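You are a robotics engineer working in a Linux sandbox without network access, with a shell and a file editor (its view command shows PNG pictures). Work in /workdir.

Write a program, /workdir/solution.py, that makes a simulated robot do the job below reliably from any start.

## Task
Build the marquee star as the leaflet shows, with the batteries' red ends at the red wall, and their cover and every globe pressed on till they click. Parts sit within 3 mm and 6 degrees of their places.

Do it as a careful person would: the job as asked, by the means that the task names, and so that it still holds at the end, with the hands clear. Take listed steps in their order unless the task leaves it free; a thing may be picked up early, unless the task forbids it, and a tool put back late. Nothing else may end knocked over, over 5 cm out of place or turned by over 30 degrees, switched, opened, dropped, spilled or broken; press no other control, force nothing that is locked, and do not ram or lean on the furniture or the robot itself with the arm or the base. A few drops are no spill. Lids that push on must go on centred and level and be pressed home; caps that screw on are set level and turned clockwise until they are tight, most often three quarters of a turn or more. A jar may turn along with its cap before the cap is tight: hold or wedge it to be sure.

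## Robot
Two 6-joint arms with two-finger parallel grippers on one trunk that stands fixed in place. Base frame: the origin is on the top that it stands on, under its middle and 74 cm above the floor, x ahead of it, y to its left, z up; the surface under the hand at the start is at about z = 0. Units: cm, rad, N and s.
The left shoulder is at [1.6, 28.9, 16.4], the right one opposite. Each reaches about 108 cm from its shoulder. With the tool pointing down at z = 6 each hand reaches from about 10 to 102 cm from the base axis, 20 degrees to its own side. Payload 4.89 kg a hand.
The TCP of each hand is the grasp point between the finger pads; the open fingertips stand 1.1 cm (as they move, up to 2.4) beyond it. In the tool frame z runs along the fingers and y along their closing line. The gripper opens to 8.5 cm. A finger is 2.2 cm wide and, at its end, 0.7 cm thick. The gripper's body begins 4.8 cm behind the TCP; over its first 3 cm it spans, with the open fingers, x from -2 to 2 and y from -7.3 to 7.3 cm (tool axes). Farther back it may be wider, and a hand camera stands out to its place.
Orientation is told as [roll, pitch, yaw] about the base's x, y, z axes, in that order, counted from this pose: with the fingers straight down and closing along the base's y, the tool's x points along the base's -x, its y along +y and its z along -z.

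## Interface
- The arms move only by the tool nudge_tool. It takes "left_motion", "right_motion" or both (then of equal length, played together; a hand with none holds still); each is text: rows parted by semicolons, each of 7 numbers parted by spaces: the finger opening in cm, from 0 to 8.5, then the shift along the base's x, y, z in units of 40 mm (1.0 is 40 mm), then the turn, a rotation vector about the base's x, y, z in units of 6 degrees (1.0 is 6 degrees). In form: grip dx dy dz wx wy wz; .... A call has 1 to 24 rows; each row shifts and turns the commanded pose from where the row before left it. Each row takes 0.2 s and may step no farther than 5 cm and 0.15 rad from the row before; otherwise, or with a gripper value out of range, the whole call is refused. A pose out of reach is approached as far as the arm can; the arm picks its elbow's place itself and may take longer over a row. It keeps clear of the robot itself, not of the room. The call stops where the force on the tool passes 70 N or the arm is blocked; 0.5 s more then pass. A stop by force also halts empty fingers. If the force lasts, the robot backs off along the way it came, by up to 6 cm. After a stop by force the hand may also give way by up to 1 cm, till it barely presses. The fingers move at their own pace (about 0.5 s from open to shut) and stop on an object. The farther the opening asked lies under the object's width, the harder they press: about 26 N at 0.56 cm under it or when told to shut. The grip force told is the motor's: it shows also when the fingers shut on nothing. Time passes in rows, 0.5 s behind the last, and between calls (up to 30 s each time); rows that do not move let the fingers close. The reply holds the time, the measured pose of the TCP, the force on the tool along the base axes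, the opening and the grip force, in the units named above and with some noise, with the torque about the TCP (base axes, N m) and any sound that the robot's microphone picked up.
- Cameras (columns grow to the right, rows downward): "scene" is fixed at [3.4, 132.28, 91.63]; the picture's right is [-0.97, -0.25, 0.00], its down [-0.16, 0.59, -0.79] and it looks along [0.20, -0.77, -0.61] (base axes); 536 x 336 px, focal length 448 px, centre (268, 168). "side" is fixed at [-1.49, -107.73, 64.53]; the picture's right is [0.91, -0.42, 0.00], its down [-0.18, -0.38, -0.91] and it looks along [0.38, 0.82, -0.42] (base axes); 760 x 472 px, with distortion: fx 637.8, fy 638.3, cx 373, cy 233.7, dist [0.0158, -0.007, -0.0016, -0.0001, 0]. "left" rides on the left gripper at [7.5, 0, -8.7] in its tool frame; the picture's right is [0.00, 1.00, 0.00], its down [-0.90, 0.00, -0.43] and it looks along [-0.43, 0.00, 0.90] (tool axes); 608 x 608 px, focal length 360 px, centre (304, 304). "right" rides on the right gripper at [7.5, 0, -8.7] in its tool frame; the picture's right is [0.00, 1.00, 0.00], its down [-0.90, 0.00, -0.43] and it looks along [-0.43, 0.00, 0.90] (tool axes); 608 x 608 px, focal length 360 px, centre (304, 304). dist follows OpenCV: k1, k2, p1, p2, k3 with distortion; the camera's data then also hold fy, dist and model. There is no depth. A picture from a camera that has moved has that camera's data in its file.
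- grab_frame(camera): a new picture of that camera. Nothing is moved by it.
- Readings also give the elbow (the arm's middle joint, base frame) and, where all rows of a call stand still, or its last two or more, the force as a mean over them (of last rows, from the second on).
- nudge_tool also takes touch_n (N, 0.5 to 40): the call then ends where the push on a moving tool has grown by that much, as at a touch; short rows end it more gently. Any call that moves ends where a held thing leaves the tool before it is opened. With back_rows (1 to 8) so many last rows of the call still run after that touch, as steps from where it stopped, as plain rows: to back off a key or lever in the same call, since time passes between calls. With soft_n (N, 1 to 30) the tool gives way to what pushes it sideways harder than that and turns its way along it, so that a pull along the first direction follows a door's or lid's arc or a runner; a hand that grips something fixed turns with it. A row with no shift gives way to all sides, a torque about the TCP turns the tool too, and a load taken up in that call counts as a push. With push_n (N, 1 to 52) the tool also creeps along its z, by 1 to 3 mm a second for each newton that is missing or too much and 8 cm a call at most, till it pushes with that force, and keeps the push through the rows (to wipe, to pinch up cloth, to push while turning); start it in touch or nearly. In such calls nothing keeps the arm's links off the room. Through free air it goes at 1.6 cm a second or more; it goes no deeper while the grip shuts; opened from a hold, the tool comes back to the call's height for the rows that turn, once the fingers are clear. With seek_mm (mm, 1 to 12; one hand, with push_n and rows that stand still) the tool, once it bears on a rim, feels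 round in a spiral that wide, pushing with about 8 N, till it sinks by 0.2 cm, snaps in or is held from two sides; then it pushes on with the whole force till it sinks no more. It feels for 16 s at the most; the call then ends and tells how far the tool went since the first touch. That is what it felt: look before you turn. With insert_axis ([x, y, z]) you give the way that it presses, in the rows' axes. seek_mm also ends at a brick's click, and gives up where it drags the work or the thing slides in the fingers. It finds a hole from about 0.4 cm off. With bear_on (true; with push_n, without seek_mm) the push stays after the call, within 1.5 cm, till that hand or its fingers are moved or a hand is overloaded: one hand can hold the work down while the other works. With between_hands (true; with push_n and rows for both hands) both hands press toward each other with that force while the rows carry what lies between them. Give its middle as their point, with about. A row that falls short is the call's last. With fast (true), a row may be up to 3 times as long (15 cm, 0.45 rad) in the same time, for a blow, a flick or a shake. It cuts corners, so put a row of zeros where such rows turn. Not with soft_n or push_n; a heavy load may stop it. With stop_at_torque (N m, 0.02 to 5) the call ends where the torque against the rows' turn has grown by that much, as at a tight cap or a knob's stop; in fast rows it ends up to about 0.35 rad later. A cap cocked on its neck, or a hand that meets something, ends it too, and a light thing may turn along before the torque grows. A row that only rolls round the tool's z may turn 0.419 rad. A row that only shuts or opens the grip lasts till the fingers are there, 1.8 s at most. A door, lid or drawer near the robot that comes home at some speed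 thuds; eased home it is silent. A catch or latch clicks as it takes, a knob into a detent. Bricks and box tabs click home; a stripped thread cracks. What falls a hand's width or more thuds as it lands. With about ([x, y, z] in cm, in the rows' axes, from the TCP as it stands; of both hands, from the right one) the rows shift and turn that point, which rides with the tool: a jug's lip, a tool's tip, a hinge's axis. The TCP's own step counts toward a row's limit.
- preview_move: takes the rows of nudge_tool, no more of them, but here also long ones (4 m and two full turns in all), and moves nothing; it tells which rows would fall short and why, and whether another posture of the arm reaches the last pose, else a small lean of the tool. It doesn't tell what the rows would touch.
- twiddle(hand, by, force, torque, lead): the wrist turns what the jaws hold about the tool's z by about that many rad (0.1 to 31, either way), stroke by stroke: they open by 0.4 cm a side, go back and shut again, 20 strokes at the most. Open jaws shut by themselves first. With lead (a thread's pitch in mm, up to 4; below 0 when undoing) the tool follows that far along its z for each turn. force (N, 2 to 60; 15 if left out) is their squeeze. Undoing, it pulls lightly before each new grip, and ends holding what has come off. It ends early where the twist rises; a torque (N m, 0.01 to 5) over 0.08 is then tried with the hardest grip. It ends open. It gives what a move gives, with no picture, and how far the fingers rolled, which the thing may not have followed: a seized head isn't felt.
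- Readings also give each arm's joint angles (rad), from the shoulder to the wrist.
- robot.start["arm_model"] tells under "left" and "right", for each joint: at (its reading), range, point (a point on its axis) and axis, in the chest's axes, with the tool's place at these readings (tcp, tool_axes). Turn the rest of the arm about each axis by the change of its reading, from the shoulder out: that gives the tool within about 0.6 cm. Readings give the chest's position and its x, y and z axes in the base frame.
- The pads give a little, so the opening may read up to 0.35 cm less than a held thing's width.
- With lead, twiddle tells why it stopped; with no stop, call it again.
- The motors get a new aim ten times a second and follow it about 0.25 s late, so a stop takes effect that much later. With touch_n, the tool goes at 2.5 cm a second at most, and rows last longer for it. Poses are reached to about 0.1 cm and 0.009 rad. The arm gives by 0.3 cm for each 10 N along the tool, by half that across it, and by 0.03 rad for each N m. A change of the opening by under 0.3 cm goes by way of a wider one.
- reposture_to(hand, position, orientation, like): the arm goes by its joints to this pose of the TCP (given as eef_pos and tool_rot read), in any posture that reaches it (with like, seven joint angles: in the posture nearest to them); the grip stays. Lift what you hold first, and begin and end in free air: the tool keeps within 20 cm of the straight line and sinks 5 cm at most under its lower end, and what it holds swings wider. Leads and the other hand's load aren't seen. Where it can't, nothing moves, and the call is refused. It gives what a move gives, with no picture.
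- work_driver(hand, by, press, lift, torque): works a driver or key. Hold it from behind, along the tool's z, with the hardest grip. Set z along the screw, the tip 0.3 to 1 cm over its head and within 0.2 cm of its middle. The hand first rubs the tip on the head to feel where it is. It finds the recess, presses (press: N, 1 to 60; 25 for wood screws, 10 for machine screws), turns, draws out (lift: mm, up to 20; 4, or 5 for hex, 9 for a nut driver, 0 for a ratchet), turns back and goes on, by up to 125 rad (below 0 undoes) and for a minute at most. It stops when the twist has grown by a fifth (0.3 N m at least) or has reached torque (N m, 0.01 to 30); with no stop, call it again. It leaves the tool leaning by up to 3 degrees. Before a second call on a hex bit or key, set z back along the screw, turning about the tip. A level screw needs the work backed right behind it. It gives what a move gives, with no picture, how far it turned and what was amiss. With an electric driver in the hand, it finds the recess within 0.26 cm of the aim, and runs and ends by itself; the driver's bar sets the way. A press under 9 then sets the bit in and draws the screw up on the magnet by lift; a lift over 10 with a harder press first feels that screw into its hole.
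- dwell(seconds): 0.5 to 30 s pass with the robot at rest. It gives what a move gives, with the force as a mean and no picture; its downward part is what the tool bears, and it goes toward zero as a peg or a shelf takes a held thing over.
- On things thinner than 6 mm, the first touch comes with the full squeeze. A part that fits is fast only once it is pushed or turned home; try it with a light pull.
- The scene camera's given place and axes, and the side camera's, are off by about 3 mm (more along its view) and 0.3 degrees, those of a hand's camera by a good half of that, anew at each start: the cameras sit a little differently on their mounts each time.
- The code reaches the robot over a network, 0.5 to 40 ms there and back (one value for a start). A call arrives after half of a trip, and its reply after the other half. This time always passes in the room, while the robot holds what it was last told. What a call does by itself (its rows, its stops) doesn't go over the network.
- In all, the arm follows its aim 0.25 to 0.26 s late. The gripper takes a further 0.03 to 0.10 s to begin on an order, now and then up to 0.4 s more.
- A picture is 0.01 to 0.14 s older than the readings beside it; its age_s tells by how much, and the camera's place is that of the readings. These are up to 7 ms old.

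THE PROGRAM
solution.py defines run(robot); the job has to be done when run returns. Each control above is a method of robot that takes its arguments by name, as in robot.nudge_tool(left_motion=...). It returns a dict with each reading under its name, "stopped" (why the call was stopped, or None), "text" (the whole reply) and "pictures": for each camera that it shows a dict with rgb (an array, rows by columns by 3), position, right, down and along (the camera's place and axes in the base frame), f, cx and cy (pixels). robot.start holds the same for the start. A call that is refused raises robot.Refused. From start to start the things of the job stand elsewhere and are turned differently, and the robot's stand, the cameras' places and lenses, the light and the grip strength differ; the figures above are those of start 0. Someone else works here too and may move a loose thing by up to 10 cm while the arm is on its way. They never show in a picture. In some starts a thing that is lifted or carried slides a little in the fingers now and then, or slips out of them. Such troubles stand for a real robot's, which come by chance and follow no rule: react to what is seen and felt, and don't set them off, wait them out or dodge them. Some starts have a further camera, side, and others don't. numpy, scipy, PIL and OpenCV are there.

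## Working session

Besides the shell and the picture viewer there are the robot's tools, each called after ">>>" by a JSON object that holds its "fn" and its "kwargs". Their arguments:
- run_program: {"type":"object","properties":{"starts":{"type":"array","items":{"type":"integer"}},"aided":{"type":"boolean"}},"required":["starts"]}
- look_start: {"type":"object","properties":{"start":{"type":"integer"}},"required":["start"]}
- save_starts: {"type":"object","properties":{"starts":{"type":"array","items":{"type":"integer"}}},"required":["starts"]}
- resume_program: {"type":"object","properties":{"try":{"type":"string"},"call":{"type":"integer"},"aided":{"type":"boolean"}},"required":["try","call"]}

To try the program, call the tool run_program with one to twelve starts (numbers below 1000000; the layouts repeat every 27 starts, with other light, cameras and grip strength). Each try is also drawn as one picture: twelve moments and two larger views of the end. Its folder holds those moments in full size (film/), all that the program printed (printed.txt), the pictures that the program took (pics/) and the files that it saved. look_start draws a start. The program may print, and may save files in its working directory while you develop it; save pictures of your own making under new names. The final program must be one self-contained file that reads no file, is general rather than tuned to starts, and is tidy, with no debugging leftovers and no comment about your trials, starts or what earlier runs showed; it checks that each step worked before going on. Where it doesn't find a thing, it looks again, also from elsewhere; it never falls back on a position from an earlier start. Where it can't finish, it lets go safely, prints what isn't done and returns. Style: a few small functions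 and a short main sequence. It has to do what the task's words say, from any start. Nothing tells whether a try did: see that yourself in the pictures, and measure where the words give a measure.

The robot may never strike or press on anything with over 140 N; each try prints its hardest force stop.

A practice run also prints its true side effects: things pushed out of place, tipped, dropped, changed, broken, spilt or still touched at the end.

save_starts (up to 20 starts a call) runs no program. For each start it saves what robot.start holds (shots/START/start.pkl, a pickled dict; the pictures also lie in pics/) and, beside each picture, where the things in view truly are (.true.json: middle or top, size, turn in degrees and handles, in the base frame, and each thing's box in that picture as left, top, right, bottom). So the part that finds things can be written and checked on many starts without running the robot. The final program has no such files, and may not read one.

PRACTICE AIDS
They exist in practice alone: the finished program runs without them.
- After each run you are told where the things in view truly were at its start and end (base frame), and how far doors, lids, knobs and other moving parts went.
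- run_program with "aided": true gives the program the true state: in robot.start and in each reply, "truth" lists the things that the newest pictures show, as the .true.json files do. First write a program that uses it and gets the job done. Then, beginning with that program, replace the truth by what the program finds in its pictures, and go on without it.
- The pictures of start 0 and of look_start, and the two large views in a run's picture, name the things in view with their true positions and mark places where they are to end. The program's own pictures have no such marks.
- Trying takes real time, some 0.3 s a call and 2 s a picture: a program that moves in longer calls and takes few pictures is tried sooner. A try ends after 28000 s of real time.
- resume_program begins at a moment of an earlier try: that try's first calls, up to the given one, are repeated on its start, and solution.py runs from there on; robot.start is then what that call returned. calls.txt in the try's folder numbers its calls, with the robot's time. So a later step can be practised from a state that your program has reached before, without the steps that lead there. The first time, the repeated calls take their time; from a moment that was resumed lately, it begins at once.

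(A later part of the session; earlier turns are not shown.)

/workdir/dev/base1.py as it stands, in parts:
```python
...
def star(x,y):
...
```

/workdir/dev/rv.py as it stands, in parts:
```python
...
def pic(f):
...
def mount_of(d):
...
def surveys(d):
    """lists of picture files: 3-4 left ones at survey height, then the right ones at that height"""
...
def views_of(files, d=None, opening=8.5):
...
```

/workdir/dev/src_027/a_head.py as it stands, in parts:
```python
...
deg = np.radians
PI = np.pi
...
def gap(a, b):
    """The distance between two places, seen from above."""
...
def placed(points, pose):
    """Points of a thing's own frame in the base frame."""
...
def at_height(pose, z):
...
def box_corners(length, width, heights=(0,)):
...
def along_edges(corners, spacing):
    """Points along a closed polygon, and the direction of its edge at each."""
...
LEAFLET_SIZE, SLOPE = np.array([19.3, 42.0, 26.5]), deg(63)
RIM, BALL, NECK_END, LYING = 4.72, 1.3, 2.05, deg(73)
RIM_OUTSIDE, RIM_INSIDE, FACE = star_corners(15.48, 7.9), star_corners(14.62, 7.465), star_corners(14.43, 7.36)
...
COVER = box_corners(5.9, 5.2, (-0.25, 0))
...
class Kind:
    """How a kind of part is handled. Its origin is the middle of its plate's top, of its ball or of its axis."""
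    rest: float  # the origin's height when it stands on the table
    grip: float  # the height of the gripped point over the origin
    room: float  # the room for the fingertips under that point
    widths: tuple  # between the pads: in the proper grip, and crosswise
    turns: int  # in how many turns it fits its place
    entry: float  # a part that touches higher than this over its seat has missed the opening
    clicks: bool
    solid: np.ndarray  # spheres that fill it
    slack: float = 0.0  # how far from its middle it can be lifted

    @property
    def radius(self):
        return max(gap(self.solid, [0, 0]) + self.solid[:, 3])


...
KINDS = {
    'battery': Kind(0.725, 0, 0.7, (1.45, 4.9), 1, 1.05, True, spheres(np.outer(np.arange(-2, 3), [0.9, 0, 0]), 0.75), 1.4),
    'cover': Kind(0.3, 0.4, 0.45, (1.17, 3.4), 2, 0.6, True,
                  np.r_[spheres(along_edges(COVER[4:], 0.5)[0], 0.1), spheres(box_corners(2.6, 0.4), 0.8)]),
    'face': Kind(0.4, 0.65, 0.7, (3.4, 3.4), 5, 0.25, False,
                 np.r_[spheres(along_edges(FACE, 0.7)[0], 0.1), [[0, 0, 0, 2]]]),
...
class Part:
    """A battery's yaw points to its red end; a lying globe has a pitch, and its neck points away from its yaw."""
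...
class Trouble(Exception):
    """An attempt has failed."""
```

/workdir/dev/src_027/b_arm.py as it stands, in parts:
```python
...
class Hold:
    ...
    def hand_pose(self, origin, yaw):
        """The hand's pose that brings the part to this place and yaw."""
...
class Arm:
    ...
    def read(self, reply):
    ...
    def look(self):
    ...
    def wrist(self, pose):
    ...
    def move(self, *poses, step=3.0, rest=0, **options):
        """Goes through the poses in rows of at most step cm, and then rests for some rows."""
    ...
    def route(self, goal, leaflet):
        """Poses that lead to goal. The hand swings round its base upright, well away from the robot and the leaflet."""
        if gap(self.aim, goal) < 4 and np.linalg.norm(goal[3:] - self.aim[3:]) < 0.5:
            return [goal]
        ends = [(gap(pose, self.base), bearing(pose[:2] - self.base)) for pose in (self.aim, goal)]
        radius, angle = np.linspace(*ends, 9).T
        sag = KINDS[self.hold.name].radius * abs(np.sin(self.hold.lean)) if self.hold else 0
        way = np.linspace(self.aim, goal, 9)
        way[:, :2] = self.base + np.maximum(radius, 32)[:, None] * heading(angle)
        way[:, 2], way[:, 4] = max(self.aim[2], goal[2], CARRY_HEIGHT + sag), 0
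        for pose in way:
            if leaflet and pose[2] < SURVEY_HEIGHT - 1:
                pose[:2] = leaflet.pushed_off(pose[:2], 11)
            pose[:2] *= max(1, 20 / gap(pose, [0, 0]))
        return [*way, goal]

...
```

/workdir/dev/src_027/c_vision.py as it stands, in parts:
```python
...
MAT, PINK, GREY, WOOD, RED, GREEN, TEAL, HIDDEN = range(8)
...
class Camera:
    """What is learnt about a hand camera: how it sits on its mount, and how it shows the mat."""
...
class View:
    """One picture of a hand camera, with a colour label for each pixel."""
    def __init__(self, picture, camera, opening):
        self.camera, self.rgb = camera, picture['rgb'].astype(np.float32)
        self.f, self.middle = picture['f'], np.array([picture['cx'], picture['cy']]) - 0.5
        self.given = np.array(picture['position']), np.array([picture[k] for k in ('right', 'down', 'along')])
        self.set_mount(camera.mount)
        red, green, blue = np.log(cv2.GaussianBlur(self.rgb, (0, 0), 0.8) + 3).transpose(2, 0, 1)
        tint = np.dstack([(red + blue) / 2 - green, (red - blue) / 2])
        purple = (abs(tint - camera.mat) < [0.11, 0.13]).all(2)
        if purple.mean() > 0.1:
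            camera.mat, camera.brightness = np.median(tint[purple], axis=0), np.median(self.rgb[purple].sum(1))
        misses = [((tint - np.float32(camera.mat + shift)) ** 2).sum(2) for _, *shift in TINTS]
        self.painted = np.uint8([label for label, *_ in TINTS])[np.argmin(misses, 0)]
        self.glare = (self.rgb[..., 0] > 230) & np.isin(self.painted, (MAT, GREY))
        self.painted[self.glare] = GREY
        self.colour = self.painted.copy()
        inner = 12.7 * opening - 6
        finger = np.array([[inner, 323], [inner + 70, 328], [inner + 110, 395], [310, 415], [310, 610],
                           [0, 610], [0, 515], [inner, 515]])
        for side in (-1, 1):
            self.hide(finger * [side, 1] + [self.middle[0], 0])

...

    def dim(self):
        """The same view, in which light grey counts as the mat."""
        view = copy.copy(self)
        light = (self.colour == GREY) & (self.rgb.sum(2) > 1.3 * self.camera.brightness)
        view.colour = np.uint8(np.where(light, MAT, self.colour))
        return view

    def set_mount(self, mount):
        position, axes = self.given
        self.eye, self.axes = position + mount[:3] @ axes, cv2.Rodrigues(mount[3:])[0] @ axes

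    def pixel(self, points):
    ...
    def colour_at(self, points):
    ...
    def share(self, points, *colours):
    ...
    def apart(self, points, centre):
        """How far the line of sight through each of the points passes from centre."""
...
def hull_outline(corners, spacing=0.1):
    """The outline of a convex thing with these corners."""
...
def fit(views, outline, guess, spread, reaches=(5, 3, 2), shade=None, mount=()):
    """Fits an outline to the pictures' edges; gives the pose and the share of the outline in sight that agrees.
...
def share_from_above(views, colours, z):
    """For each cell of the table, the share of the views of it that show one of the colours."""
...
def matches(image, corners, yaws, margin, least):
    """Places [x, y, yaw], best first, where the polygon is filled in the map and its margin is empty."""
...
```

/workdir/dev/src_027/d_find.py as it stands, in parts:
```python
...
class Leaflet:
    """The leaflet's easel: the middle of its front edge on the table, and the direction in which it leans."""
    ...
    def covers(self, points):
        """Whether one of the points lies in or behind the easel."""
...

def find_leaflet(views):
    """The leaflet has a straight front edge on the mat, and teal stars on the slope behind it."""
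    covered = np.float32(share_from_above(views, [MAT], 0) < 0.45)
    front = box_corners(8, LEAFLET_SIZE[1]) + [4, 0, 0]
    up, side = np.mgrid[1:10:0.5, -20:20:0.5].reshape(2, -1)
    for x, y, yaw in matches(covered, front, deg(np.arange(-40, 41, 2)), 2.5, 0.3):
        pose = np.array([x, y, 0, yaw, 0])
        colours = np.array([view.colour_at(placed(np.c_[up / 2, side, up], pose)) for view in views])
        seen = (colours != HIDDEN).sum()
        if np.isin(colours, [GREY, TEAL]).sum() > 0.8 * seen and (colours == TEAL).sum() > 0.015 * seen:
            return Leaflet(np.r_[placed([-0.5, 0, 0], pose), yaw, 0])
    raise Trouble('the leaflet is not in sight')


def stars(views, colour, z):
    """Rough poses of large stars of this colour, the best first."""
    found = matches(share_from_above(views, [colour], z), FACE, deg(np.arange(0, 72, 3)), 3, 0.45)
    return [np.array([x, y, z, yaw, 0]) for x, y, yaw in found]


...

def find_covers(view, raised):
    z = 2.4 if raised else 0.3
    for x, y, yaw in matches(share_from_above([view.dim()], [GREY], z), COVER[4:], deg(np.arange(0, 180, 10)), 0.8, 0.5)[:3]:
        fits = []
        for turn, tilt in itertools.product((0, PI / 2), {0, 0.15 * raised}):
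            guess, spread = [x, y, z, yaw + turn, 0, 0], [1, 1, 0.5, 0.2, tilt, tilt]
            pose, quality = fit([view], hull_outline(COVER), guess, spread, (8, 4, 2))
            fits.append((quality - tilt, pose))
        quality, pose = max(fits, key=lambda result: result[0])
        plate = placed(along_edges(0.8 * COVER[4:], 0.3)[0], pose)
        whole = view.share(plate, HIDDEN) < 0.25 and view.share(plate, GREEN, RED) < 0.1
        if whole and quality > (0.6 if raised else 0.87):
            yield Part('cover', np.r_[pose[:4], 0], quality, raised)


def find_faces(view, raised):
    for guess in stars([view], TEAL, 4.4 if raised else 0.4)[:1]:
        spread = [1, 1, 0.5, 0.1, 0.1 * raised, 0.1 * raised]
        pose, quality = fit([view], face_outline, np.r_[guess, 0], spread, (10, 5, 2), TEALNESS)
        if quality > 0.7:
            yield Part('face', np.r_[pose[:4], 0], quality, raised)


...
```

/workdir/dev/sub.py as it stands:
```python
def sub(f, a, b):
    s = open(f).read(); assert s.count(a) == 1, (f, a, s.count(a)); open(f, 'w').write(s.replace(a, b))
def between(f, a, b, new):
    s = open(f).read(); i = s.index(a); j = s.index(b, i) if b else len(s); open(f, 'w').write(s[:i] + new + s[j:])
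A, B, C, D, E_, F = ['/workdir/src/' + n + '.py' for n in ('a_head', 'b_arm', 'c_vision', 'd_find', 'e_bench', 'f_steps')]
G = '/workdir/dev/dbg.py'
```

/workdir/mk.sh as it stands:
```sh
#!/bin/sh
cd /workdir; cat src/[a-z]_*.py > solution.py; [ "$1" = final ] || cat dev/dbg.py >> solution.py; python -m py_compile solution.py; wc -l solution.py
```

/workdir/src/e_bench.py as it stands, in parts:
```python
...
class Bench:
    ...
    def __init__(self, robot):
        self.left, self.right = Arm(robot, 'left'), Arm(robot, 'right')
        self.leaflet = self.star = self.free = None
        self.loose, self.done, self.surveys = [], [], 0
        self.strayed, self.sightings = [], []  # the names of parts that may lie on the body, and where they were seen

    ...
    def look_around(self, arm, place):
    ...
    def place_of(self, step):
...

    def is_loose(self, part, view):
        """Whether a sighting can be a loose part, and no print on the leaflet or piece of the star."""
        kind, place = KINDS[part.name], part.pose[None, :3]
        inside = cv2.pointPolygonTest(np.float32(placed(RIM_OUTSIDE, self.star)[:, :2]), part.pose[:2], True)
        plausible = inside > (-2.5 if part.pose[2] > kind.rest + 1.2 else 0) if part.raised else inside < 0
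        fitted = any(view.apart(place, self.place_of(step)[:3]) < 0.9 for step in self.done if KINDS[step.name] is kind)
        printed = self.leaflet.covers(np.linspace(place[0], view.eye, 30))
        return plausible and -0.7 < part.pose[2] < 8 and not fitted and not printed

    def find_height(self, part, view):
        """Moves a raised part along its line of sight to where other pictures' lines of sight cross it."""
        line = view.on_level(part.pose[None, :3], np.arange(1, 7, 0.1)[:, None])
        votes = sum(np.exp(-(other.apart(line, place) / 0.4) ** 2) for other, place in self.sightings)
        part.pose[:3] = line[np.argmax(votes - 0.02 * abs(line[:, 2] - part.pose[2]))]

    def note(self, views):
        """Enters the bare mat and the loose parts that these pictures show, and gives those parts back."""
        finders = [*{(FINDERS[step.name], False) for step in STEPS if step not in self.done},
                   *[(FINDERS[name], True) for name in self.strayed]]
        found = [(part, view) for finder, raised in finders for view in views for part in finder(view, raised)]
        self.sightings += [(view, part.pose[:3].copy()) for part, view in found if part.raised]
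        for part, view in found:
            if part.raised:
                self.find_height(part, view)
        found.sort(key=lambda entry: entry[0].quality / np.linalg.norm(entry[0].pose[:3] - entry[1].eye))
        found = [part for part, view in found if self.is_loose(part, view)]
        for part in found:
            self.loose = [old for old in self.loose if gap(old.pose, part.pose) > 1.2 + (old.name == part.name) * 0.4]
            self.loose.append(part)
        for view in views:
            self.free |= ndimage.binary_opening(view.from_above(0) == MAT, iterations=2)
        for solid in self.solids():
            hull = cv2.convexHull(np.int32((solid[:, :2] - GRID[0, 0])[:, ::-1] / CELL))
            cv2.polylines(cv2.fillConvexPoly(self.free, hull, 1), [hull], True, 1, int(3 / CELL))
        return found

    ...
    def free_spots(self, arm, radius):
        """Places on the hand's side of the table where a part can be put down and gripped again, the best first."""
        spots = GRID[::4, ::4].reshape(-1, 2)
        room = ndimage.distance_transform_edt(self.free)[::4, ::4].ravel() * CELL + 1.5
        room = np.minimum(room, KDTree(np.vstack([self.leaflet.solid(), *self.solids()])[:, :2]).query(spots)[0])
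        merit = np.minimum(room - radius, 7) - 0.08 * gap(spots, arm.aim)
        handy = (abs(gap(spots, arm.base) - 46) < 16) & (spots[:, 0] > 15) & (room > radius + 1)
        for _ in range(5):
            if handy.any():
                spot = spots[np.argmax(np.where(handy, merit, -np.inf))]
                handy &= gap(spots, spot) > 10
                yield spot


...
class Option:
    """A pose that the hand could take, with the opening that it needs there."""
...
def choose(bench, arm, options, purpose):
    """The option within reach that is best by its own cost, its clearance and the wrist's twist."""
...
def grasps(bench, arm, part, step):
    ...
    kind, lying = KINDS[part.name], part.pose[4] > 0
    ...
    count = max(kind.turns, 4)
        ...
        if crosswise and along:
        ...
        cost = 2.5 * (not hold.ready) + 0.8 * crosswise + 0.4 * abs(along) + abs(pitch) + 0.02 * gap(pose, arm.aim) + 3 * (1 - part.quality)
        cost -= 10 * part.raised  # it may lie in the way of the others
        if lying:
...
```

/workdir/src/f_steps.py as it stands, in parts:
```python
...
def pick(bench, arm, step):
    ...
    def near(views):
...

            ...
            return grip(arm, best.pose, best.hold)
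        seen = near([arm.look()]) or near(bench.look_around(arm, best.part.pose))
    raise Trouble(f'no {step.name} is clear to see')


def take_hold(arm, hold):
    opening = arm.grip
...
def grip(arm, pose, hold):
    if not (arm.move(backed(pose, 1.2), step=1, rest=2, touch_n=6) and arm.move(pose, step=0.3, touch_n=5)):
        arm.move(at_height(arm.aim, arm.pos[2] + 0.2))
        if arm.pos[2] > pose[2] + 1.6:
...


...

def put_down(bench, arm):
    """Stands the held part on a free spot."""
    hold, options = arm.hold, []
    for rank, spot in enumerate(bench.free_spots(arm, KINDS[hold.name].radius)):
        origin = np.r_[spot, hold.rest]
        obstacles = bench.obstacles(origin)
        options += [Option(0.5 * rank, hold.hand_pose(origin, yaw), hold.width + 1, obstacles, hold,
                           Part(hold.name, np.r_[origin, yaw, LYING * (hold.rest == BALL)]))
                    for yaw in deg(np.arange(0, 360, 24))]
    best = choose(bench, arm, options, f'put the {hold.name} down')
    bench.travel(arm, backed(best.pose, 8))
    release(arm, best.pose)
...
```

```bash
cd /workdir; cat > dev/t_leaf.py <<'EOF'
exec(open('/workdir/dev/rv.py').read())
from multiprocessing import Pool
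def one(d):
    out=[]; true=np.array(re.findall(r'leaflet \[ *([45]\S+) +(\S+)',open(d+'/trace.txt').read())[0],float)
    for files in [f for f in surveys(d) if len(f)>8][:3]:
        views=views_of(files)
        mat=share_from_above(views, [MAT], 0)
        covered = np.float32(mat < 0.45)
        front = box_corners(8, LEAFLET_SIZE[1]) + [4, 0, 0]
        up, side = np.mgrid[1:10:0.5, -20:20:0.5].reshape(2, -1)
        T,Fa=[],[]
        for x, y, yaw in matches(covered, front, deg(np.arange(-40, 41, 2)), 2.5, 0.3):
            pose = np.array([x, y, 0, yaw, 0])
            colours = np.array([view.colour_at(placed(np.c_[up / 2, side, up], pose)) for view in views])
            seen = max(1,(colours != HIDDEN).sum())
            g,t=np.isin(colours, [GREY, TEAL]).sum()/seen,(colours == TEAL).sum()/seen
            fl=[]
            for s in (-1,1):
                pts=placed(np.array([[a,s*b,0] for a in (1,2,3,4) for b in (22.5,23,23.5,24)]),pose)
                c=np.array([v.colour_at(pts) for v in views]); fl.append((c==MAT).any(0).mean())
            if g>0.8 and t>0.015: (T if gap([x,y],true)<2 else Fa).append((round(x),round(y),round(fl[0],2).item(),round(fl[1],2).item()))
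        Fa.sort(key=lambda r:-r[2]-r[3])
        out.append('%s T%s F%s'%(d[-5:],T[:1],Fa[:2]))
    return out
with Pool(2) as p:
    for o in p.map(one,sorted(glob.glob('/workdir/runs/02[478]_*'))): print(' | '.join(o))
EOF
time python dev/t_leaf.py
cat > dev/t_cov.py <<'EOF'
exec(open('/workdir/dev/rv.py').read())
from multiprocessing import Pool
def one(d):
    files=[f for f in sorted(glob.glob(d+'/pics/[01]*_right.png')) if '/000_' not in f and len(os.path.basename(f))==13][:16]
    cam=Camera(); cam.mount=mount_of(d); C,V=[],[]
    for f in files:
        v=View(pic(f),cam,8.5); b=cam.brightness
        for size,L in (((5.9,5.2),C),((8.6,7.4),V)):
            corners=box_corners(*size,(-.25,0))
            for x,y,yaw in matches(share_from_above([v],[GREY],.3),corners[4:],deg(np.arange(0,180,10)),.8,.6)[:2]:
                pose,q=max((fit([v],hull_outline(corners),[x,y,.3,yaw+t,0],[1,1,1.5,.2,0],(8,4,2)) for t in (0,PI/2)),key=lambda r:r[1])
                px=np.int32(v.pixel(placed(along_edges(.7*corners[4:],.3)[0],pose))).clip(0,607)
                if q>.8 and v.share(placed(corners,pose),HIDDEN)<.3 and abs(pose[2])<(1 if L is C else 5): L.append(np.median(v.rgb[px[:,1],px[:,0]].sum(1))/b)
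    return '%s cover %s vent %s'%(d[-4:],np.sort(C)[[0,-1]] if C else '',np.sort(V)[:3] if V else '')
with Pool(2) as p: print('\n'.join(p.map(one,sorted(glob.glob('/workdir/runs/02[478]_*')))))
EOF
time python dev/t_cov.py
```

```text
art54 T[(54, 0, 1.0, 1.0)] F[(78, -32, 0.0, 0.0), (78, -32, 0.0, 0.0)]
art56 T[(56, 13, 1.0, 1.0)] F[]
art58 T[(60, 8, 1.0, 1.0)] F[]
art59 T[(56, 0, 1.0, 1.0)] F[(57, -9, 1.0, 0.0), (78, -36, 0.0, 0.0)] | art59 T[(56, -1, 1.0, 1.0)] F[(57, -9, 1.0, 0.0), (78, -31, 0.0, 0.0)] | art59 T[(56, 0, 1.0, 1.0)] F[(36, 13, 1.0, 1.0), (57, -9, 1.0, 0.0)]
art62 T[(52, 23, 1.0, 1.0)] F[] | art62 T[(52, 23, 1.0, 1.0)] F[] | art62 T[(52, 23, 1.0, 1.0)] F[]
art78 T[(59, 16, 1.0, 1.0)] F[] | art78 T[(59, 16, 1.0, 1.0)] F[(78, -22, 0.12, 0.0), (78, -22, 0.0, 0.0)]
art79 T[(55, 17, 1.0, 1.0)] F[]
rt101 T[(57, 6, 1.0, 1.0)] F[]
rt102 T[(57, 21, 1.0, 1.0)] F[]
rt103 T[(58, 2, 1.0, 1.0)] F[(78, -26, 0.0, 0.0), (78, -26, 0.0, 0.0)]
rt104 T[(56, 8, 1.0, 1.0)] F[]
art84 T[(58, 15, 1.0, 1.0)] F[]
art87 T[(49, 5, 1.0, 1.0)] F[(74, -29, 0.0, 0.0), (74, -28, 0.0, 0.0)]
art88 T[(58, 18, 1.0, 1.0)] F[]
art90 T[(52, 6, 1.0, 1.0)] F[]
art91 T[(54, -14, 1.0, 1.0)] F[] | art91 T[(54, -14, 1.0, 1.0)] F[(4, -54, 0.0, 1.0), (4, -57, 0.0, 1.0)]
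art92 T[(53, 14, 1.0, 1.0)] F[]
art96 T[(50, 28, 1.0, 1.0)] F[] | art96 T[(50, 28, 1.0, 1.0)] F[]
art99 T[(56, 22, 1.0, 1.0)] F[] | art99 T[(56, 22, 1.0, 1.0)] F[(78, -13, 0.0, 0.0), (78, -13, 0.0, 0.0)] | art99 T[(56, 22, 1.0, 1.0)] F[(78, -15, 0.0, 0.0)]
rt105 T[(60, 16, 1.0, 1.0)] F[] | rt105 T[(60, 16, 1.0, 1.0)] F[(78, -22, 0.12, 0.0), (78, -22, 0.0, 0.0)]
rt106 T[(55, 16, 1.0, 1.0)] F[] | rt106 T[(55, 17, 1.0, 1.0)] F[(78, -24, 0.31, 0.0), (78, -24, 0.25, 0.0)]
rt107 T[(58, 5, 1.0, 1.0)] F[(77, -29, 0.0, 0.31), (78, -29, 0.0, 0.0)]
rt108 T[(55, 1, 1.0, 1.0)] F[(77, -32, 0.0, 0.38), (78, -26, 0.38, 0.0)]
rt109 T[(56, 10, 1.0, 1.0)] F[(56, 3, 1.0, 0.0), (78, -4, 0.12, 0.0)]
rt110 T[(55, 13, 1.0, 1.0)] F[(78, -3, 0.12, 0.0), (78, -4, 0.0, 0.0)] | rt110 T[(55, 13, 1.0, 1.0)] F[(66, 12, 1.0, 1.0)] | rt110 T[(55, 13, 1.0, 1.0)] F[(-10, -33, 1.0, 0.0)]
rt126 T[(56, 22, 1.0, 1.0)] F[] | rt126 T[(56, 22, 1.0, 1.0)] F[(67, 21, 1.0, 1.0), (61, 20, 1.0, 0.88)] | rt126 T[(56, 22, 1.0, 1.0)] F[(78, -15, 0.0, 0.0), (78, -15, 0.0, 0.0)]
art93 T[(56, 21, 1.0, 1.0)] F[] | art93 T[(56, 21, 1.0, 1.0)] F[(67, 20, 1.0, 1.0), (78, -15, 0.0, 0.25)] | art93 T[(56, 21, 1.0, 1.0)] F[(78, -16, 0.0, 0.0)]
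art94 T[(58, 12, 1.0, 1.0)] F[(78, -4, 0.0, 0.0), (78, -4, 0.0, 0.0)] | art94 T[(57, 12, 1.0, 1.0)] F[]
art95 T[(56, 5, 1.0, 1.0)] F[(78, -29, 0.0, 0.0)]
art97 T[(53, 6, 1.0, 1.0)] F[] | art97 T[(53, 6, 1.0, 1.0)] F[]
art98 T[(55, 6, 1.0, 1.0)] F[(60, 0, 1.0, 1.0), (54, 0, 1.0, 0.0)] | art98 T[(55, 6, 1.0, 1.0)] F[(78, -18, 0.0, 0.0)]
rt54 cover [0.55 1.32] vent [1.35]
rt56 cover [0.43 0.75] vent 
rt58 cover [0.57 0.68] vent [1.51]
rt59 cover [0.44 0.72] vent [1.56]
rt62 cover [0.52 0.96] vent 
rt78 cover [0.52 0.72] vent [1.39 1.49]
rt79 cover [0.58 0.76] vent [1.06]
t101 cover [0.48 0.74] vent 
t102 cover [0.56 1.22] vent [1.36 1.53]
t103 cover [0.52 0.78] vent [1.31 1.32 1.35]
t104 cover [0.55 0.85] vent [1.16 1.55]
rt84 cover [0.51 0.89] vent [1.44]
rt87 cover [0.58 0.81] vent [1.44]
rt88 cover [0.54 1.27] vent [1.41 1.41]
rt90 cover [0.57 0.83] vent [1.25]
rt91 cover [0.45 0.66] vent 
rt92 cover [0.51 0.76] vent [1.22]
rt96 cover [0.52 0.81] vent [1.35]
rt99 cover [0.58 1.03] vent 
t105 cover [0.57 0.67] vent [1.5]
t106 cover [0.6  0.74] vent 
t107 cover [0.5  0.82] vent [1.37]
t108 cover [0.51 0.78] vent 
t109 cover [0.57 0.75] vent 
t110 cover [0.47 0.83] vent [1.27 1.89]
t126 cover [0.6 0.8] vent 
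rt93 cover [0.48 1.11] vent [1.27]
rt94 cover [0.57 0.75] vent [1.35 1.47]
rt95 cover [0.62 0.87] vent [0.95 1.37]
rt97 cover [0.53 0.84] vent [1.57]
rt98 cover [0.4  0.58] vent [1.36 1.36]
real	2m6.055s
user	3m34.798s
sys	0m10.920s

real	4m44.662s
user	8m35.078s
sys	0m23.288s
```

```bash
cd /workdir; cat > /tmp/e.py <<'EOF'
exec(open('dev/sub.py').read())
# leaflet
between(D, "def find_leaflet(views):", "def stars(", '''def find_leaflet(views):
    """The leaflet has a straight front edge with the mat beside both ends, and teal stars on the slope behind it."""
    covered = np.float32(share_from_above(views, [MAT], 0) < 0.45)
    front = box_corners(8, LEAFLET_SIZE[1]) + [4, 0, 0]
    flanks = np.array([[x, side * (LEAFLET_SIZE[1] / 2 + y), 0] for x in (1, 2, 3) for y in (2, 3) for side in (-1, 1)])
    up, side = np.mgrid[1:10:0.5, -20:20:0.5].reshape(2, -1)
    for x, y, yaw in matches(covered, front, deg(np.arange(-40, 41, 2)), 2.5, 0.3):
        pose = np.array([x, y, 0, yaw, 0])
        on_mat = np.any([view.colour_at(placed(flanks, pose)) == MAT for view in views], axis=0).mean() > 0.7
        colours = np.array([view.colour_at(placed(np.c_[up / 2, side, up], pose)) for view in views])
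        colours = colours[colours != HIDDEN]
        if on_mat and colours.size and np.isin(colours, [GREY, TEAL]).mean() > 0.8 and (colours == TEAL).mean() > 0.015:
            return Leaflet(np.r_[placed([-0.5, 0, 0], pose), yaw, 0])
    raise Trouble('the leaflet is not in sight')


''')
# cover
between(D, "def find_covers(view, raised):", "def find_faces(", '''def find_covers(view, raised):
    """A cover on the table is told by its size; one that is raised, by being darker than the mat."""
    z = 1.8 if raised else 0.3
    grey = share_from_above([view.dim(0.95 if raised else 1.3)], [GREY], z)
    for x, y, yaw in matches(grey, COVER[4:], deg(np.arange(0, 180, 10)), 0.8, 0.5)[:3]:
        fits = []
        for turn, tilt in itertools.product((0, PI / 2), {0, 0.15 * raised}):
            guess, spread = [x, y, z, yaw + turn, 0, 0], [1, 1, 0.5 + 0.5 * raised, 0.2, tilt, tilt]
            pose, quality = fit([view], hull_outline(COVER), guess, spread, (8, 4, 2))
            fits.append((quality - tilt, pose))
        quality, pose = max(fits, key=lambda result: result[0])
        plate = placed(along_edges(0.8 * COVER[4:], 0.3)[0], pose)
        whole = view.share(plate, HIDDEN) < 0.25 and view.share(plate, GREEN, RED) < 0.1
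        if whole and quality > (0.6 if raised else 0.87):
            yield Part('cover', np.r_[pose[:4], 0], quality, raised)


''')
between(C, "    def dim(self):", "    def set_mount", '''    def dim(self, limit):
        """The same view, in which grey counts as the mat where it is over limit times as bright as that."""
        view = copy.copy(self)
        light = (self.colour == GREY) & (self.rgb.sum(2) > limit * self.brightness)
        view.colour = np.uint8(np.where(light, MAT, self.colour))
        return view

''')
sub(C, """        misses = [((tint""", """        self.brightness = camera.brightness
        misses = [((tint""")
between(E_, "    def is_loose(", "    def find_height", '''    def is_on_body(self, part):
        return cv2.pointPolygonTest(np.float32(placed(RIM_OUTSIDE, self.star)[:, :2]), part.pose[:2], False) > 0

    def is_loose(self, part, view):
        """Whether a sighting can be a loose part, and no print on the leaflet or piece of the star."""
        seats = [self.place_of(step)[:3] for step in self.done if KINDS[step.name] is KINDS[part.name]]
        fitted = any(view.apart(part.pose[None, :3], seat) < 0.9 for seat in seats)
        printed = self.leaflet.covers(np.linspace(part.pose[:3], view.eye, 30))
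        return (part.raised or not self.is_on_body(part)) and -0.7 < part.pose[2] < 8 and not fitted and not printed

''')
sub(E_, "found.sort(key=lambda entry: entry[0].quality / np.linalg.norm(entry[0].pose[:3] - entry[1].eye))",
        "found.sort(key=lambda seen: seen[0].quality / np.linalg.norm(seen[0].pose[:3] - seen[1].eye) - seen[0].raised)")
sub(E_, "cost -= 10 * part.raised  # it may lie in the way of the others", "cost -= 10 * bench.is_on_body(part)  # it may lie in the way of the others")
sub(E_, "# the names of parts that may lie on the body, and where they were seen", "# the names of parts that may lie raised, and where they were seen")
sub(F, """        seen = near([arm.look()]) or near(bench.look_around(arm, best.part.pose))
""", """        seen = near([arm.look()])
        if not seen:
            bench.strayed = [step.name]
            seen = near(bench.look_around(arm, best.part.pose))
""")
# route within reach
sub(B, "np.maximum(radius, 32)[:, None]", "np.clip(radius, 32, 78)[:, None]")
# put down where the next grip is easy
between(F, "def put_down(", "    best = choose(bench, arm, options, f'put", '''def put_down(bench, arm):
    """Stands the held part on a free spot, turned so that it is easy to grip again."""
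    hold, options = arm.hold, []
    for rank, spot in enumerate(bench.free_spots(arm, KINDS[hold.name].radius)):
        origin = np.r_[spot, hold.rest]
        obstacles = bench.obstacles(origin)
        for yaw in deg(np.arange(0, 360, 24)):
            part = Part(hold.name, np.r_[origin, yaw, LYING * (hold.rest == BALL)])
            cost = 0.5 * rank + 0.05 * abs(np.linalg.norm(arm.wrist(part.pose)) - 50)
            options.append(Option(cost, hold.hand_pose(origin, yaw), hold.width + 1, obstacles, hold, part))
''')
sub(E_, "handy = (abs(gap(spots, arm.base) - 46) < 16) & (spots[:, 0] > 15) & (room > radius + 1)",
        "handy = (abs(gap(spots, arm.base) - 48) < 14) & (spots[:, 0] > 15) & (room > radius + 1)")
# plates are gripped with the fingertips on them
sub(A, "Kind(0.3, 0.4, 0.45,", "Kind(0.3, 0.4, 0.85,")
sub(A, "Kind(0.4, 0.65, 0.7,", "Kind(0.4, 0.65, 1.1,")
sub(A, "room: float  # the room for the fingertips under that point", "room: float  # how far the fingertips may go under that point; on a plate they end at the touch")
sub(F, """arm.move(pose, step=0.3, touch_n=5)):
        arm.move(at_height(arm.aim, arm.pos[2] + 0.2))""", """arm.move(pose, step=0.15, touch_n=3)):
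        arm.move(at_height(arm.aim, arm.pos[2] + 0.03))""")
EOF
python /tmp/e.py; ./mk.sh
cat > dev/t_leaf.py <<'EOF'
exec(open('/workdir/dev/rv.py').read())
from multiprocessing import Pool
def one(d):
    out=[]; true=np.array(re.findall(r'leaflet \[ *([45]\S+) +(\S+)',open(d+'/trace.txt').read())[0],float)
    for files in [f for f in surveys(d) if len(f)>8]:
        try: p=find_leaflet(views_of(files)).pose; out.append('ok' if gap(p,true)<1.5 else str(p))
        except Trouble: out.append('NONE')
    return d[-3:]+':'+','.join(out)
with Pool(2) as p: print(' '.join(p.map(one,sorted(glob.glob('/workdir/runs/02[4678]_*')))))
EOF
time python dev/t_leaf.py
cat > dev/t_cov2.py <<'EOF'
exec(open('/workdir/dev/rv.py').read())
for d,ns in (('028_start110',(264,267,270,274,329,334,337,340,343)),('028_start93',(219,222,225,229,290,293,296,299)),('027_start99',(206,210,213,216,219,239,243,246,250,253,258,262,266))):
    d='/workdir/runs/'+d
    for n,v in zip(ns,views_of([d+'/pics/%03d_right.png'%n for n in ns],d,2.4)):
        print(d[-3:],n,*['%s %s %.2f'%('R' if p.raised else 'T',np.r_[p.pose[:3],np.degrees(p.pose[3])%180].round(1),p.quality) for r in (False,True) for p in find_covers(v,r)])
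EOF
python dev/t_cov2.py
```

```text
1184 solution.py
t54:ok t56:ok t58:ok t59:ok,ok,ok,ok,ok,ok t62:ok,ok,ok,ok,ok,ok t78:ok,ok t79:ok t40:ok,ok,ok,ok,ok,ok,ok,ok t41:ok,ok,ok,ok,ok,ok,ok t42:ok,ok,ok,ok,ok,ok,ok t43:ok,ok,ok,ok,ok,ok t44:ok,ok,ok,ok,ok,ok,ok,ok,ok,ok,ok t45:ok,ok,ok,ok,ok,ok,ok,ok,ok,ok,ok 101:ok 102:ok 103:ok 104:ok t84:ok t87:ok t88:ok t90:ok t91:ok,ok t92:ok t96:ok,ok t99:ok,ok,ok,ok,ok,ok 105:ok,ok 106:ok,ok 107:ok 108:ok 109:ok 110:ok,ok,ok,ok,ok,ok 126:ok,ok,ok,ok,ok,ok t93:ok,ok,ok,ok,ok t94:ok,ok t95:ok t97:ok,ok t98:ok,ok
110 264 R [ 41.8 -14.6   1.2 162.5] 0.64
110 267 R [ 42.  -14.7   1.  164.2] 0.70
110 270 R [ 42.3 -14.7   0.8 161. ] 0.83
110 274 R [ 42.2 -14.7   1.1 161.2] 0.82 R [ 42.2 -14.7   1.1 161.2] 0.82 R [ 42.2 -14.7   1.1 161.2] 0.82
110 329
110 334 R [ 41.8 -14.6   1.1 162.7] 0.63
110 337 R [ 42.5 -14.8   0.2  73. ] 0.64 R [ 42.5 -14.8   0.2  73. ] 0.65
110 340
110 343 R [ 42.2 -14.7   1.1 161.3] 0.84 R [ 42.2 -14.7   1.1 161.3] 0.84 R [ 42.2 -14.7   1.1 161.3] 0.84
t93 219 R [21.3 -8.2  1.1  6.4] 0.91
t93 222 R [21.3 -8.2  1.1  6.5] 0.92
t93 225 R [21.3 -8.2  1.1  6.5] 0.93
t93 229 R [21.3 -8.2  1.2  6.4] 0.76
t93 290 R [21.3 -8.2  1.2  6.5] 0.93
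t93 293 R [21.3 -8.2  1.1  6.4] 0.91 R [21.3 -8.2  1.1  6.4] 0.91
t93 296 R [21.3 -8.2  1.1  6.5] 0.93 R [21.3 -8.2  1.1  6.5] 0.93
t93 299 R [21.3 -8.2  1.2  6.4] 0.78
t99 206 T [ 13.  -26.1   0.5  88.9] 1.00 T [ 13.  -26.1   0.5  88.9] 1.00 R [ 13.  -26.1   0.5  88.9] 1.00
t99 210 T [ 12.9 -26.2   0.1  88.7] 1.00 T [ 12.9 -26.2   0.1  88.7] 1.00 R [ 12.9 -26.2   0.1  88.7] 1.00
t99 213
t99 216
t99 219 T [ 13.  -26.2   0.   88.7] 1.00 T [ 13.  -26.2   0.   88.7] 1.00 T [ 13.  -26.2   0.   88.7] 1.00 R [ 13.  -26.2   0.   88.7] 1.00
t99 239
t99 243 R [ 13.1 -27.2  -0.9   1.8] 0.81
t99 246
t99 250
t99 253
t99 258
t99 262
t99 266
real	4m5.731s
user	7m5.513s
sys	0m18.637s
```

```bash
cd /workdir; cat > /tmp/e.py <<'EOF'
exec(open('dev/sub.py').read())
sub(E_, "np.arange(1, 7, 0.1)[:, None])", "np.arange(KINDS[part.name].rest, 7, 0.1)[:, None])")
EOF
python /tmp/e.py; ./mk.sh
```

```text
1184 solution.py
```

>>> {"fn": "run_program", "kwargs": {"starts": [93,110,126,78,59,99]}}

```text
start 93: the program ran to its end; ended at 920 s after 574 calls; force stops 0; side effects: none; picture: runs/029_start93/film.png
truly, at the start (base frame, cm): marquee star middle [37.4, 17.1, 2.4], turned -95.0 degrees; star face middle [34.5, 53.4, 0.9], turned 83.0 degrees; green battery middle [12.4, -8.6, 0.7], turned -125.0 degrees; green battery middle [18.2, 12.0, 0.7], turned 155.0 degrees; battery cover middle [16.1, -19.0, 0.5], turned 155.0 degrees; pink globe middle [17.3, 0.8, 1.6], turned 9.0 degrees; white globe middle [32.8, -11.9, 2.2], turned -90.0 degrees; pink globe middle [32.8, -21.5, 2.2], turned -90.0 degrees; white globe middle [32.8, -16.7, 2.2], turned -90.0 degrees; pink globe middle [49.9, -6.8, 1.6], turned -14.0 degrees; white globe middle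 [28.3, -24.2, 1.6], turned 172.0 degrees; pink globe middle [44.8, -12.2, 1.6], turned 58.0 degrees; white globe middle [50.6, -24.2, 1.6], turned 96.0 degrees; pink globe middle [24.1, -35.4, 1.6], turned 56.0 degrees; white globe middle [45.5, -17.1, 1.6], turned -178.0 degrees; star leaflet middle [65.7, 20.1, 13.3], turned -95.0 degrees
truly, at the end (base frame, cm): marquee star middle [37.1, 17.1, 2.4], turned -95.0 degrees; star face middle [34.5, 18.0, 4.5], turned 49.0 degrees; green battery middle [37.0, 17.1, 1.7], turned -95.0 degrees; green battery middle [34.3, 17.3, 1.7], turned -95.0 degrees; battery cover middle [35.6, 17.2, 3.0], turned 85.0 degrees; pink globe middle [45.9, 16.3, 5.6], turned -9.0 degrees; white globe middle [34.4, 22.3, 5.6], turned -81.0 degrees; pink globe middle [27.8, 23.9, 5.6], turned -50.0 degrees; white globe middle [30.4, 17.6, 5.6], turned -80.0 degrees; pink globe middle [26.8, 11.9, 5.6], turned 11.0 degrees; white globe middle [40.1, 19.9, 5.6], turned -142.0 degrees; pink globe middle [39.6, 26.7, 5.6], turned 99.0 degrees; white globe middle [33.6, 12.4, 5.6], turned 153.0 degrees; pink globe middle [38.0, 7.2, 5.6], turned 78.0 degrees; white globe middle [39.6, 13.8, 5.6], turned 162.0 degrees
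The star is built.

start 110: the program ran to its end; ended at 968 s after 610 calls; force stops 0; side effects: none; picture: runs/029_start110/film.png
truly, at the start (base frame, cm): marquee star middle [36.3, 4.0, 2.4], turned 176.0 degrees; star face middle [32.3, 44.3, 0.9], turned 29.0 degrees; green battery middle [5.4, -9.3, 0.7], turned 60.0 degrees; battery cover middle [22.8, -29.0, 0.5], turned -92.0 degrees; pink globe middle [28.8, -16.7, 1.6], turned 166.0 degrees; white globe middle [32.8, -21.9, 2.2], turned -90.0 degrees; pink globe middle [29.7, -33.4, 1.6], turned -95.0 degrees; white globe middle [32.8, -26.7, 2.2], turned -90.0 degrees; pink globe middle [38.5, -12.0, 1.2], turned -5.0 degrees; white globe middle [34.4, -44.3, 1.6], turned -147.0 degrees; pink globe middle [48.8, -18.7, 1.6], turned 43.0 degrees; white globe middle [38.3, -31.5, 2.2], turned -90.0 degrees; pink globe middle [38.3, -36.3, 2.2], turned -90.0 degrees; white globe middle [46.1, -31.1, 1.6], turned 157.0 degrees; star leaflet middle [64.7, 12.4, 13.3], turned -94.0 degrees; globe holder middle [35.6, -26.7, 0.6], turned -90.0 degrees
truly, at the end (base frame, cm): marquee star middle [36.2, 4.2, 2.4], turned 176.0 degrees; star face middle [37.2, 6.7, 4.5], turned -40.0 degrees; green battery middle [36.4, 7.1, 1.7], turned 176.0 degrees; battery cover middle [36.3, 5.7, 3.0], turned 176.0 degrees; pink globe middle [45.9, 1.8, 5.6], turned 177.0 degrees; white globe middle [41.4, 7.0, 5.6], turned -93.0 degrees; pink globe middle [35.6, -4.6, 5.6], turned -38.0 degrees; white globe middle [36.7, 10.9, 5.6], turned -49.0 degrees; pink globe middle [26.3, 3.2, 5.6], turned 10.0 degrees; white globe middle [39.1, 1.3, 5.6], turned -75.0 degrees; pink globe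 middle [30.8, 14.4, 5.6], turned 83.0 degrees; white globe middle [33.0, 1.7, 5.6], turned -4.0 degrees; pink globe middle [42.9, 13.6, 5.6], turned -34.0 degrees; white globe middle [31.5, 7.6, 5.6], turned -133.0 degrees; globe holder middle [35.6, -26.7, 0.6], turned -90.0 degrees
The star is built.

start 126: the program ran to its end; ended at 964 s after 615 calls; force stops 0; side effects: none; picture: runs/029_start126/film.png
truly, at the start (base frame, cm): marquee star middle [37.3, 14.4, 2.4], turned -92.0 degrees; star face middle [32.9, 49.1, 0.9], turned -79.0 degrees; green battery middle [17.1, 16.2, 0.7], turned -163.0 degrees; green battery middle [20.8, -16.0, 0.7], turned -136.0 degrees; battery cover middle [11.9, -18.7, 0.5], turned 86.0 degrees; pink globe middle [32.8, -7.1, 2.2], turned -90.0 degrees; white globe middle [20.8, -12.8, 1.2], turned -53.0 degrees; pink globe middle [32.8, -21.5, 2.2], turned -90.0 degrees; white globe middle [32.8, -16.7, 2.2], turned -90.0 degrees; pink globe middle [38.3, -7.1, 2.2], turned -90.0 degrees; white globe middle [26.1, -28.8, 1.6], turned -119.0 degrees; pink globe middle [38.3, -11.9, 2.2], turned -90.0 degrees; white globe middle [53.9, -14.6, 1.6], turned -38.0 degrees; pink globe middle [35.3, -32.4, 1.6], turned 9.0 degrees; white globe middle [46.0, -13.0, 1.6], turned -165.0 degrees; star leaflet middle [65.2, 21.0, 13.3], turned -95.0 degrees
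truly, at the end (base frame, cm): marquee star middle [37.1, 14.2, 2.4], turned -92.0 degrees; star face middle [37.0, 14.2, 4.5], turned -93.0 degrees; green battery middle [34.3, 14.4, 1.7], turned -92.0 degrees; green battery middle [37.0, 14.2, 1.7], turned -93.0 degrees; battery cover middle [35.7, 14.3, 3.0], turned 87.0 degrees; pink globe middle [39.3, 23.9, 5.6], turned -47.0 degrees; white globe middle [39.7, 11.1, 5.6], turned 129.0 degrees; pink globe middle [27.1, 8.6, 5.6], turned -47.0 degrees; white globe middle [33.8, 9.4, 5.6], turned -92.0 degrees; pink globe middle [46.0, 13.8, 5.6], turned -93.0 degrees; white globe middle [40.0, 17.2, 5.6], turned -92.0 degrees; pink globe middle [27.6, 20.7, 5.6], turned -45.0 degrees; white globe middle [34.3, 19.3, 5.6], turned 5.0 degrees; pink globe middle [38.4, 4.4, 5.6], turned 57.0 degrees; white globe middle [30.5, 14.5, 5.6], turned -123.0 degrees
The star is built.

start 78: the program ran to its end; ended at 1121 s after 753 calls; force stops 0; side effects: none; picture: runs/029_start78/film.png
truly, at the start (base frame, cm): marquee star middle [35.6, 22.2, 2.4], turned -88.0 degrees; star face middle [44.3, 57.4, 0.9], turned 0.0 degrees; green battery middle [16.7, 12.5, 0.7], turned 24.0 degrees; green battery middle [56.0, 5.0, 0.7], turned -92.0 degrees; battery cover middle [12.6, -10.4, 0.5], turned -48.0 degrees; pink globe middle [31.5, 3.2, 1.6], turned 84.0 degrees; white globe middle [24.7, -13.4, 1.2], turned 58.0 degrees; pink globe middle [32.8, -16.5, 2.2], turned -90.0 degrees; white globe middle [32.8, -11.7, 2.2], turned -90.0 degrees; pink globe middle [47.8, 1.2, 1.6], turned 115.0 degrees; white globe middle [20.6, -25.5, 1.6], turned 143.0 degrees; pink globe middle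 [44.9, -11.7, 1.6], turned 97.0 degrees; white globe middle [50.5, -17.0, 1.6], turned 14.0 degrees; pink globe middle [28.5, -29.5, 1.6], turned 180.0 degrees; white globe middle [38.3, -11.7, 2.2], turned -90.0 degrees; star leaflet middle [68.9, 15.9, 13.3], turned -89.0 degrees
truly, at the end (base frame, cm): marquee star middle [35.5, 22.2, 2.4], turned -88.0 degrees; star face middle [34.4, 23.4, 4.5], turned -17.0 degrees; green battery middle [35.4, 22.2, 1.7], turned -88.0 degrees; pink globe middle [25.6, 27.9, 5.6], turned 102.0 degrees; white globe middle [38.3, 19.2, 5.6], turned 60.0 degrees; pink globe middle [25.9, 15.8, 5.6], turned -44.0 degrees; white globe middle [28.9, 22.0, 5.6], turned -73.0 degrees; pink globe middle [44.4, 22.4, 5.6], turned 130.0 degrees; white globe middle [32.6, 17.1, 5.6], turned 175.0 degrees; pink globe middle [37.0, 32.0, 5.6], turned 142.0 degrees; white globe middle [38.2, 25.3, 5.6], turned 46.0 degrees; pink globe middle [37.5, 12.4, 5.6], turned -133.0 degrees; white globe middle [32.3, 27.0, 5.6], turned -58.0 degrees
Fitting a face: something is in the way of the face.
The star is built.

start 59: the program ran to its end; ended at 938 s after 616 calls; force stops 0; side effects: none; picture: runs/029_start59/film.png
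truly, at the start (base frame, cm): marquee star middle [39.6, 4.7, 2.4], turned -88.0 degrees; star face middle [29.0, 38.4, 0.9], turned -101.0 degrees; green battery middle [6.9, -7.2, 0.7], turned -9.0 degrees; green battery middle [20.8, 12.9, 0.7], turned -72.0 degrees; battery cover middle [12.6, -27.0, 0.5], turned 65.0 degrees; pink globe middle [16.8, -11.4, 1.6], turned 158.0 degrees; white globe middle [32.8, -21.9, 2.2], turned -90.0 degrees; pink globe middle [29.7, -34.1, 1.6], turned 116.0 degrees; white globe middle [32.8, -26.7, 2.2], turned -90.0 degrees; pink globe middle [50.9, -14.2, 1.6], turned 16.0 degrees; white globe middle [24.9, -39.1, 1.6], turned -35.0 degrees; pink globe middle [44.4, -15.3, 1.6], turned 132.0 degrees; white globe middle [58.4, -29.3, 1.6], turned -14.0 degrees; pink globe middle [39.3, -45.6, 1.6], turned -21.0 degrees; white globe middle [44.1, -26.6, 1.6], turned -101.0 degrees; star leaflet middle [66.1, -0.4, 13.3], turned -89.0 degrees
truly, at the end (base frame, cm): marquee star middle [39.2, 4.7, 2.4], turned -88.0 degrees; star face middle [38.2, 3.4, 4.5], turned -159.0 degrees; green battery middle [39.1, 4.7, 1.7], turned -88.0 degrees; battery cover middle [37.7, 4.7, 3.0], turned 92.0 degrees; pink globe middle [29.1, 10.4, 5.6], turned 160.0 degrees; white globe middle [35.9, 9.5, 5.6], turned -88.0 degrees; pink globe middle [29.6, -1.7, 5.6], turned 179.0 degrees; white globe middle [32.5, 4.5, 5.6], turned -43.0 degrees; pink globe middle [48.0, 5.1, 5.6], turned 44.0 degrees; white globe middle [42.0, 1.8, 5.6], turned -13.0 degrees; pink globe middle [40.5, 14.6, 5.6], turned 164.0 degrees; white globe middle [36.3, -0.3, 5.6], turned 4.0 degrees; pink globe middle [41.3, -5.0, 5.6], turned 42.0 degrees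; white globe middle [41.8, 7.9, 5.6], turned -57.0 degrees; globe holder middle [35.6, -26.7, 0.6], turned -90.0 degrees
The star is built.

start 99: the program ran to its end; ended at 964 s after 617 calls; force stops 0; side effects: none; picture: runs/029_start99/film.png
truly, at the start (base frame, cm): marquee star middle [37.3, 14.4, 2.4], turned -92.0 degrees; star face middle [32.9, 49.1, 0.9], turned -79.0 degrees; green battery middle [17.1, 16.2, 0.7], turned -163.0 degrees; green battery middle [20.8, -16.0, 0.7], turned -136.0 degrees; battery cover middle [11.9, -18.7, 0.5], turned 86.0 degrees; pink globe middle [32.8, -7.1, 2.2], turned -90.0 degrees; white globe middle [20.8, -12.8, 1.2], turned -53.0 degrees; pink globe middle [32.8, -21.5, 2.2], turned -90.0 degrees; white globe middle [32.8, -16.7, 2.2], turned -90.0 degrees; pink globe middle [38.3, -7.1, 2.2], turned -90.0 degrees; white globe middle [26.1, -28.8, 1.6], turned -119.0 degrees; pink globe middle [38.3, -11.9, 2.2], turned -90.0 degrees; white globe middle [53.9, -14.6, 1.6], turned -38.0 degrees; pink globe middle [35.3, -32.4, 1.6], turned 9.0 degrees; white globe middle [46.0, -13.0, 1.6], turned -165.0 degrees; star leaflet middle [65.2, 21.0, 13.3], turned -95.0 degrees
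truly, at the end (base frame, cm): marquee star middle [37.1, 14.3, 2.4], turned -93.0 degrees; star face middle [37.0, 14.3, 4.5], turned -93.0 degrees; green battery middle [34.3, 14.4, 1.7], turned -92.0 degrees; green battery middle [37.0, 14.3, 1.7], turned -92.0 degrees; battery cover middle [35.6, 14.4, 3.0], turned 87.0 degrees; pink globe middle [45.9, 13.9, 5.6], turned -78.0 degrees; white globe middle [39.7, 11.1, 5.6], turned 119.0 degrees; pink globe middle [27.0, 8.7, 5.6], turned -46.0 degrees; white globe middle [40.0, 17.2, 5.6], turned -93.0 degrees; pink globe middle [39.2, 24.0, 5.6], turned -78.0 degrees; white globe middle [33.8, 9.5, 5.6], turned -136.0 degrees; pink globe middle [27.6, 20.8, 5.6], turned -63.0 degrees; white globe middle [34.2, 19.4, 5.6], turned 6.0 degrees; pink globe middle [38.4, 4.4, 5.6], turned 54.0 degrees; white globe middle [30.4, 14.6, 5.6], turned -123.0 degrees
The star is built.
```

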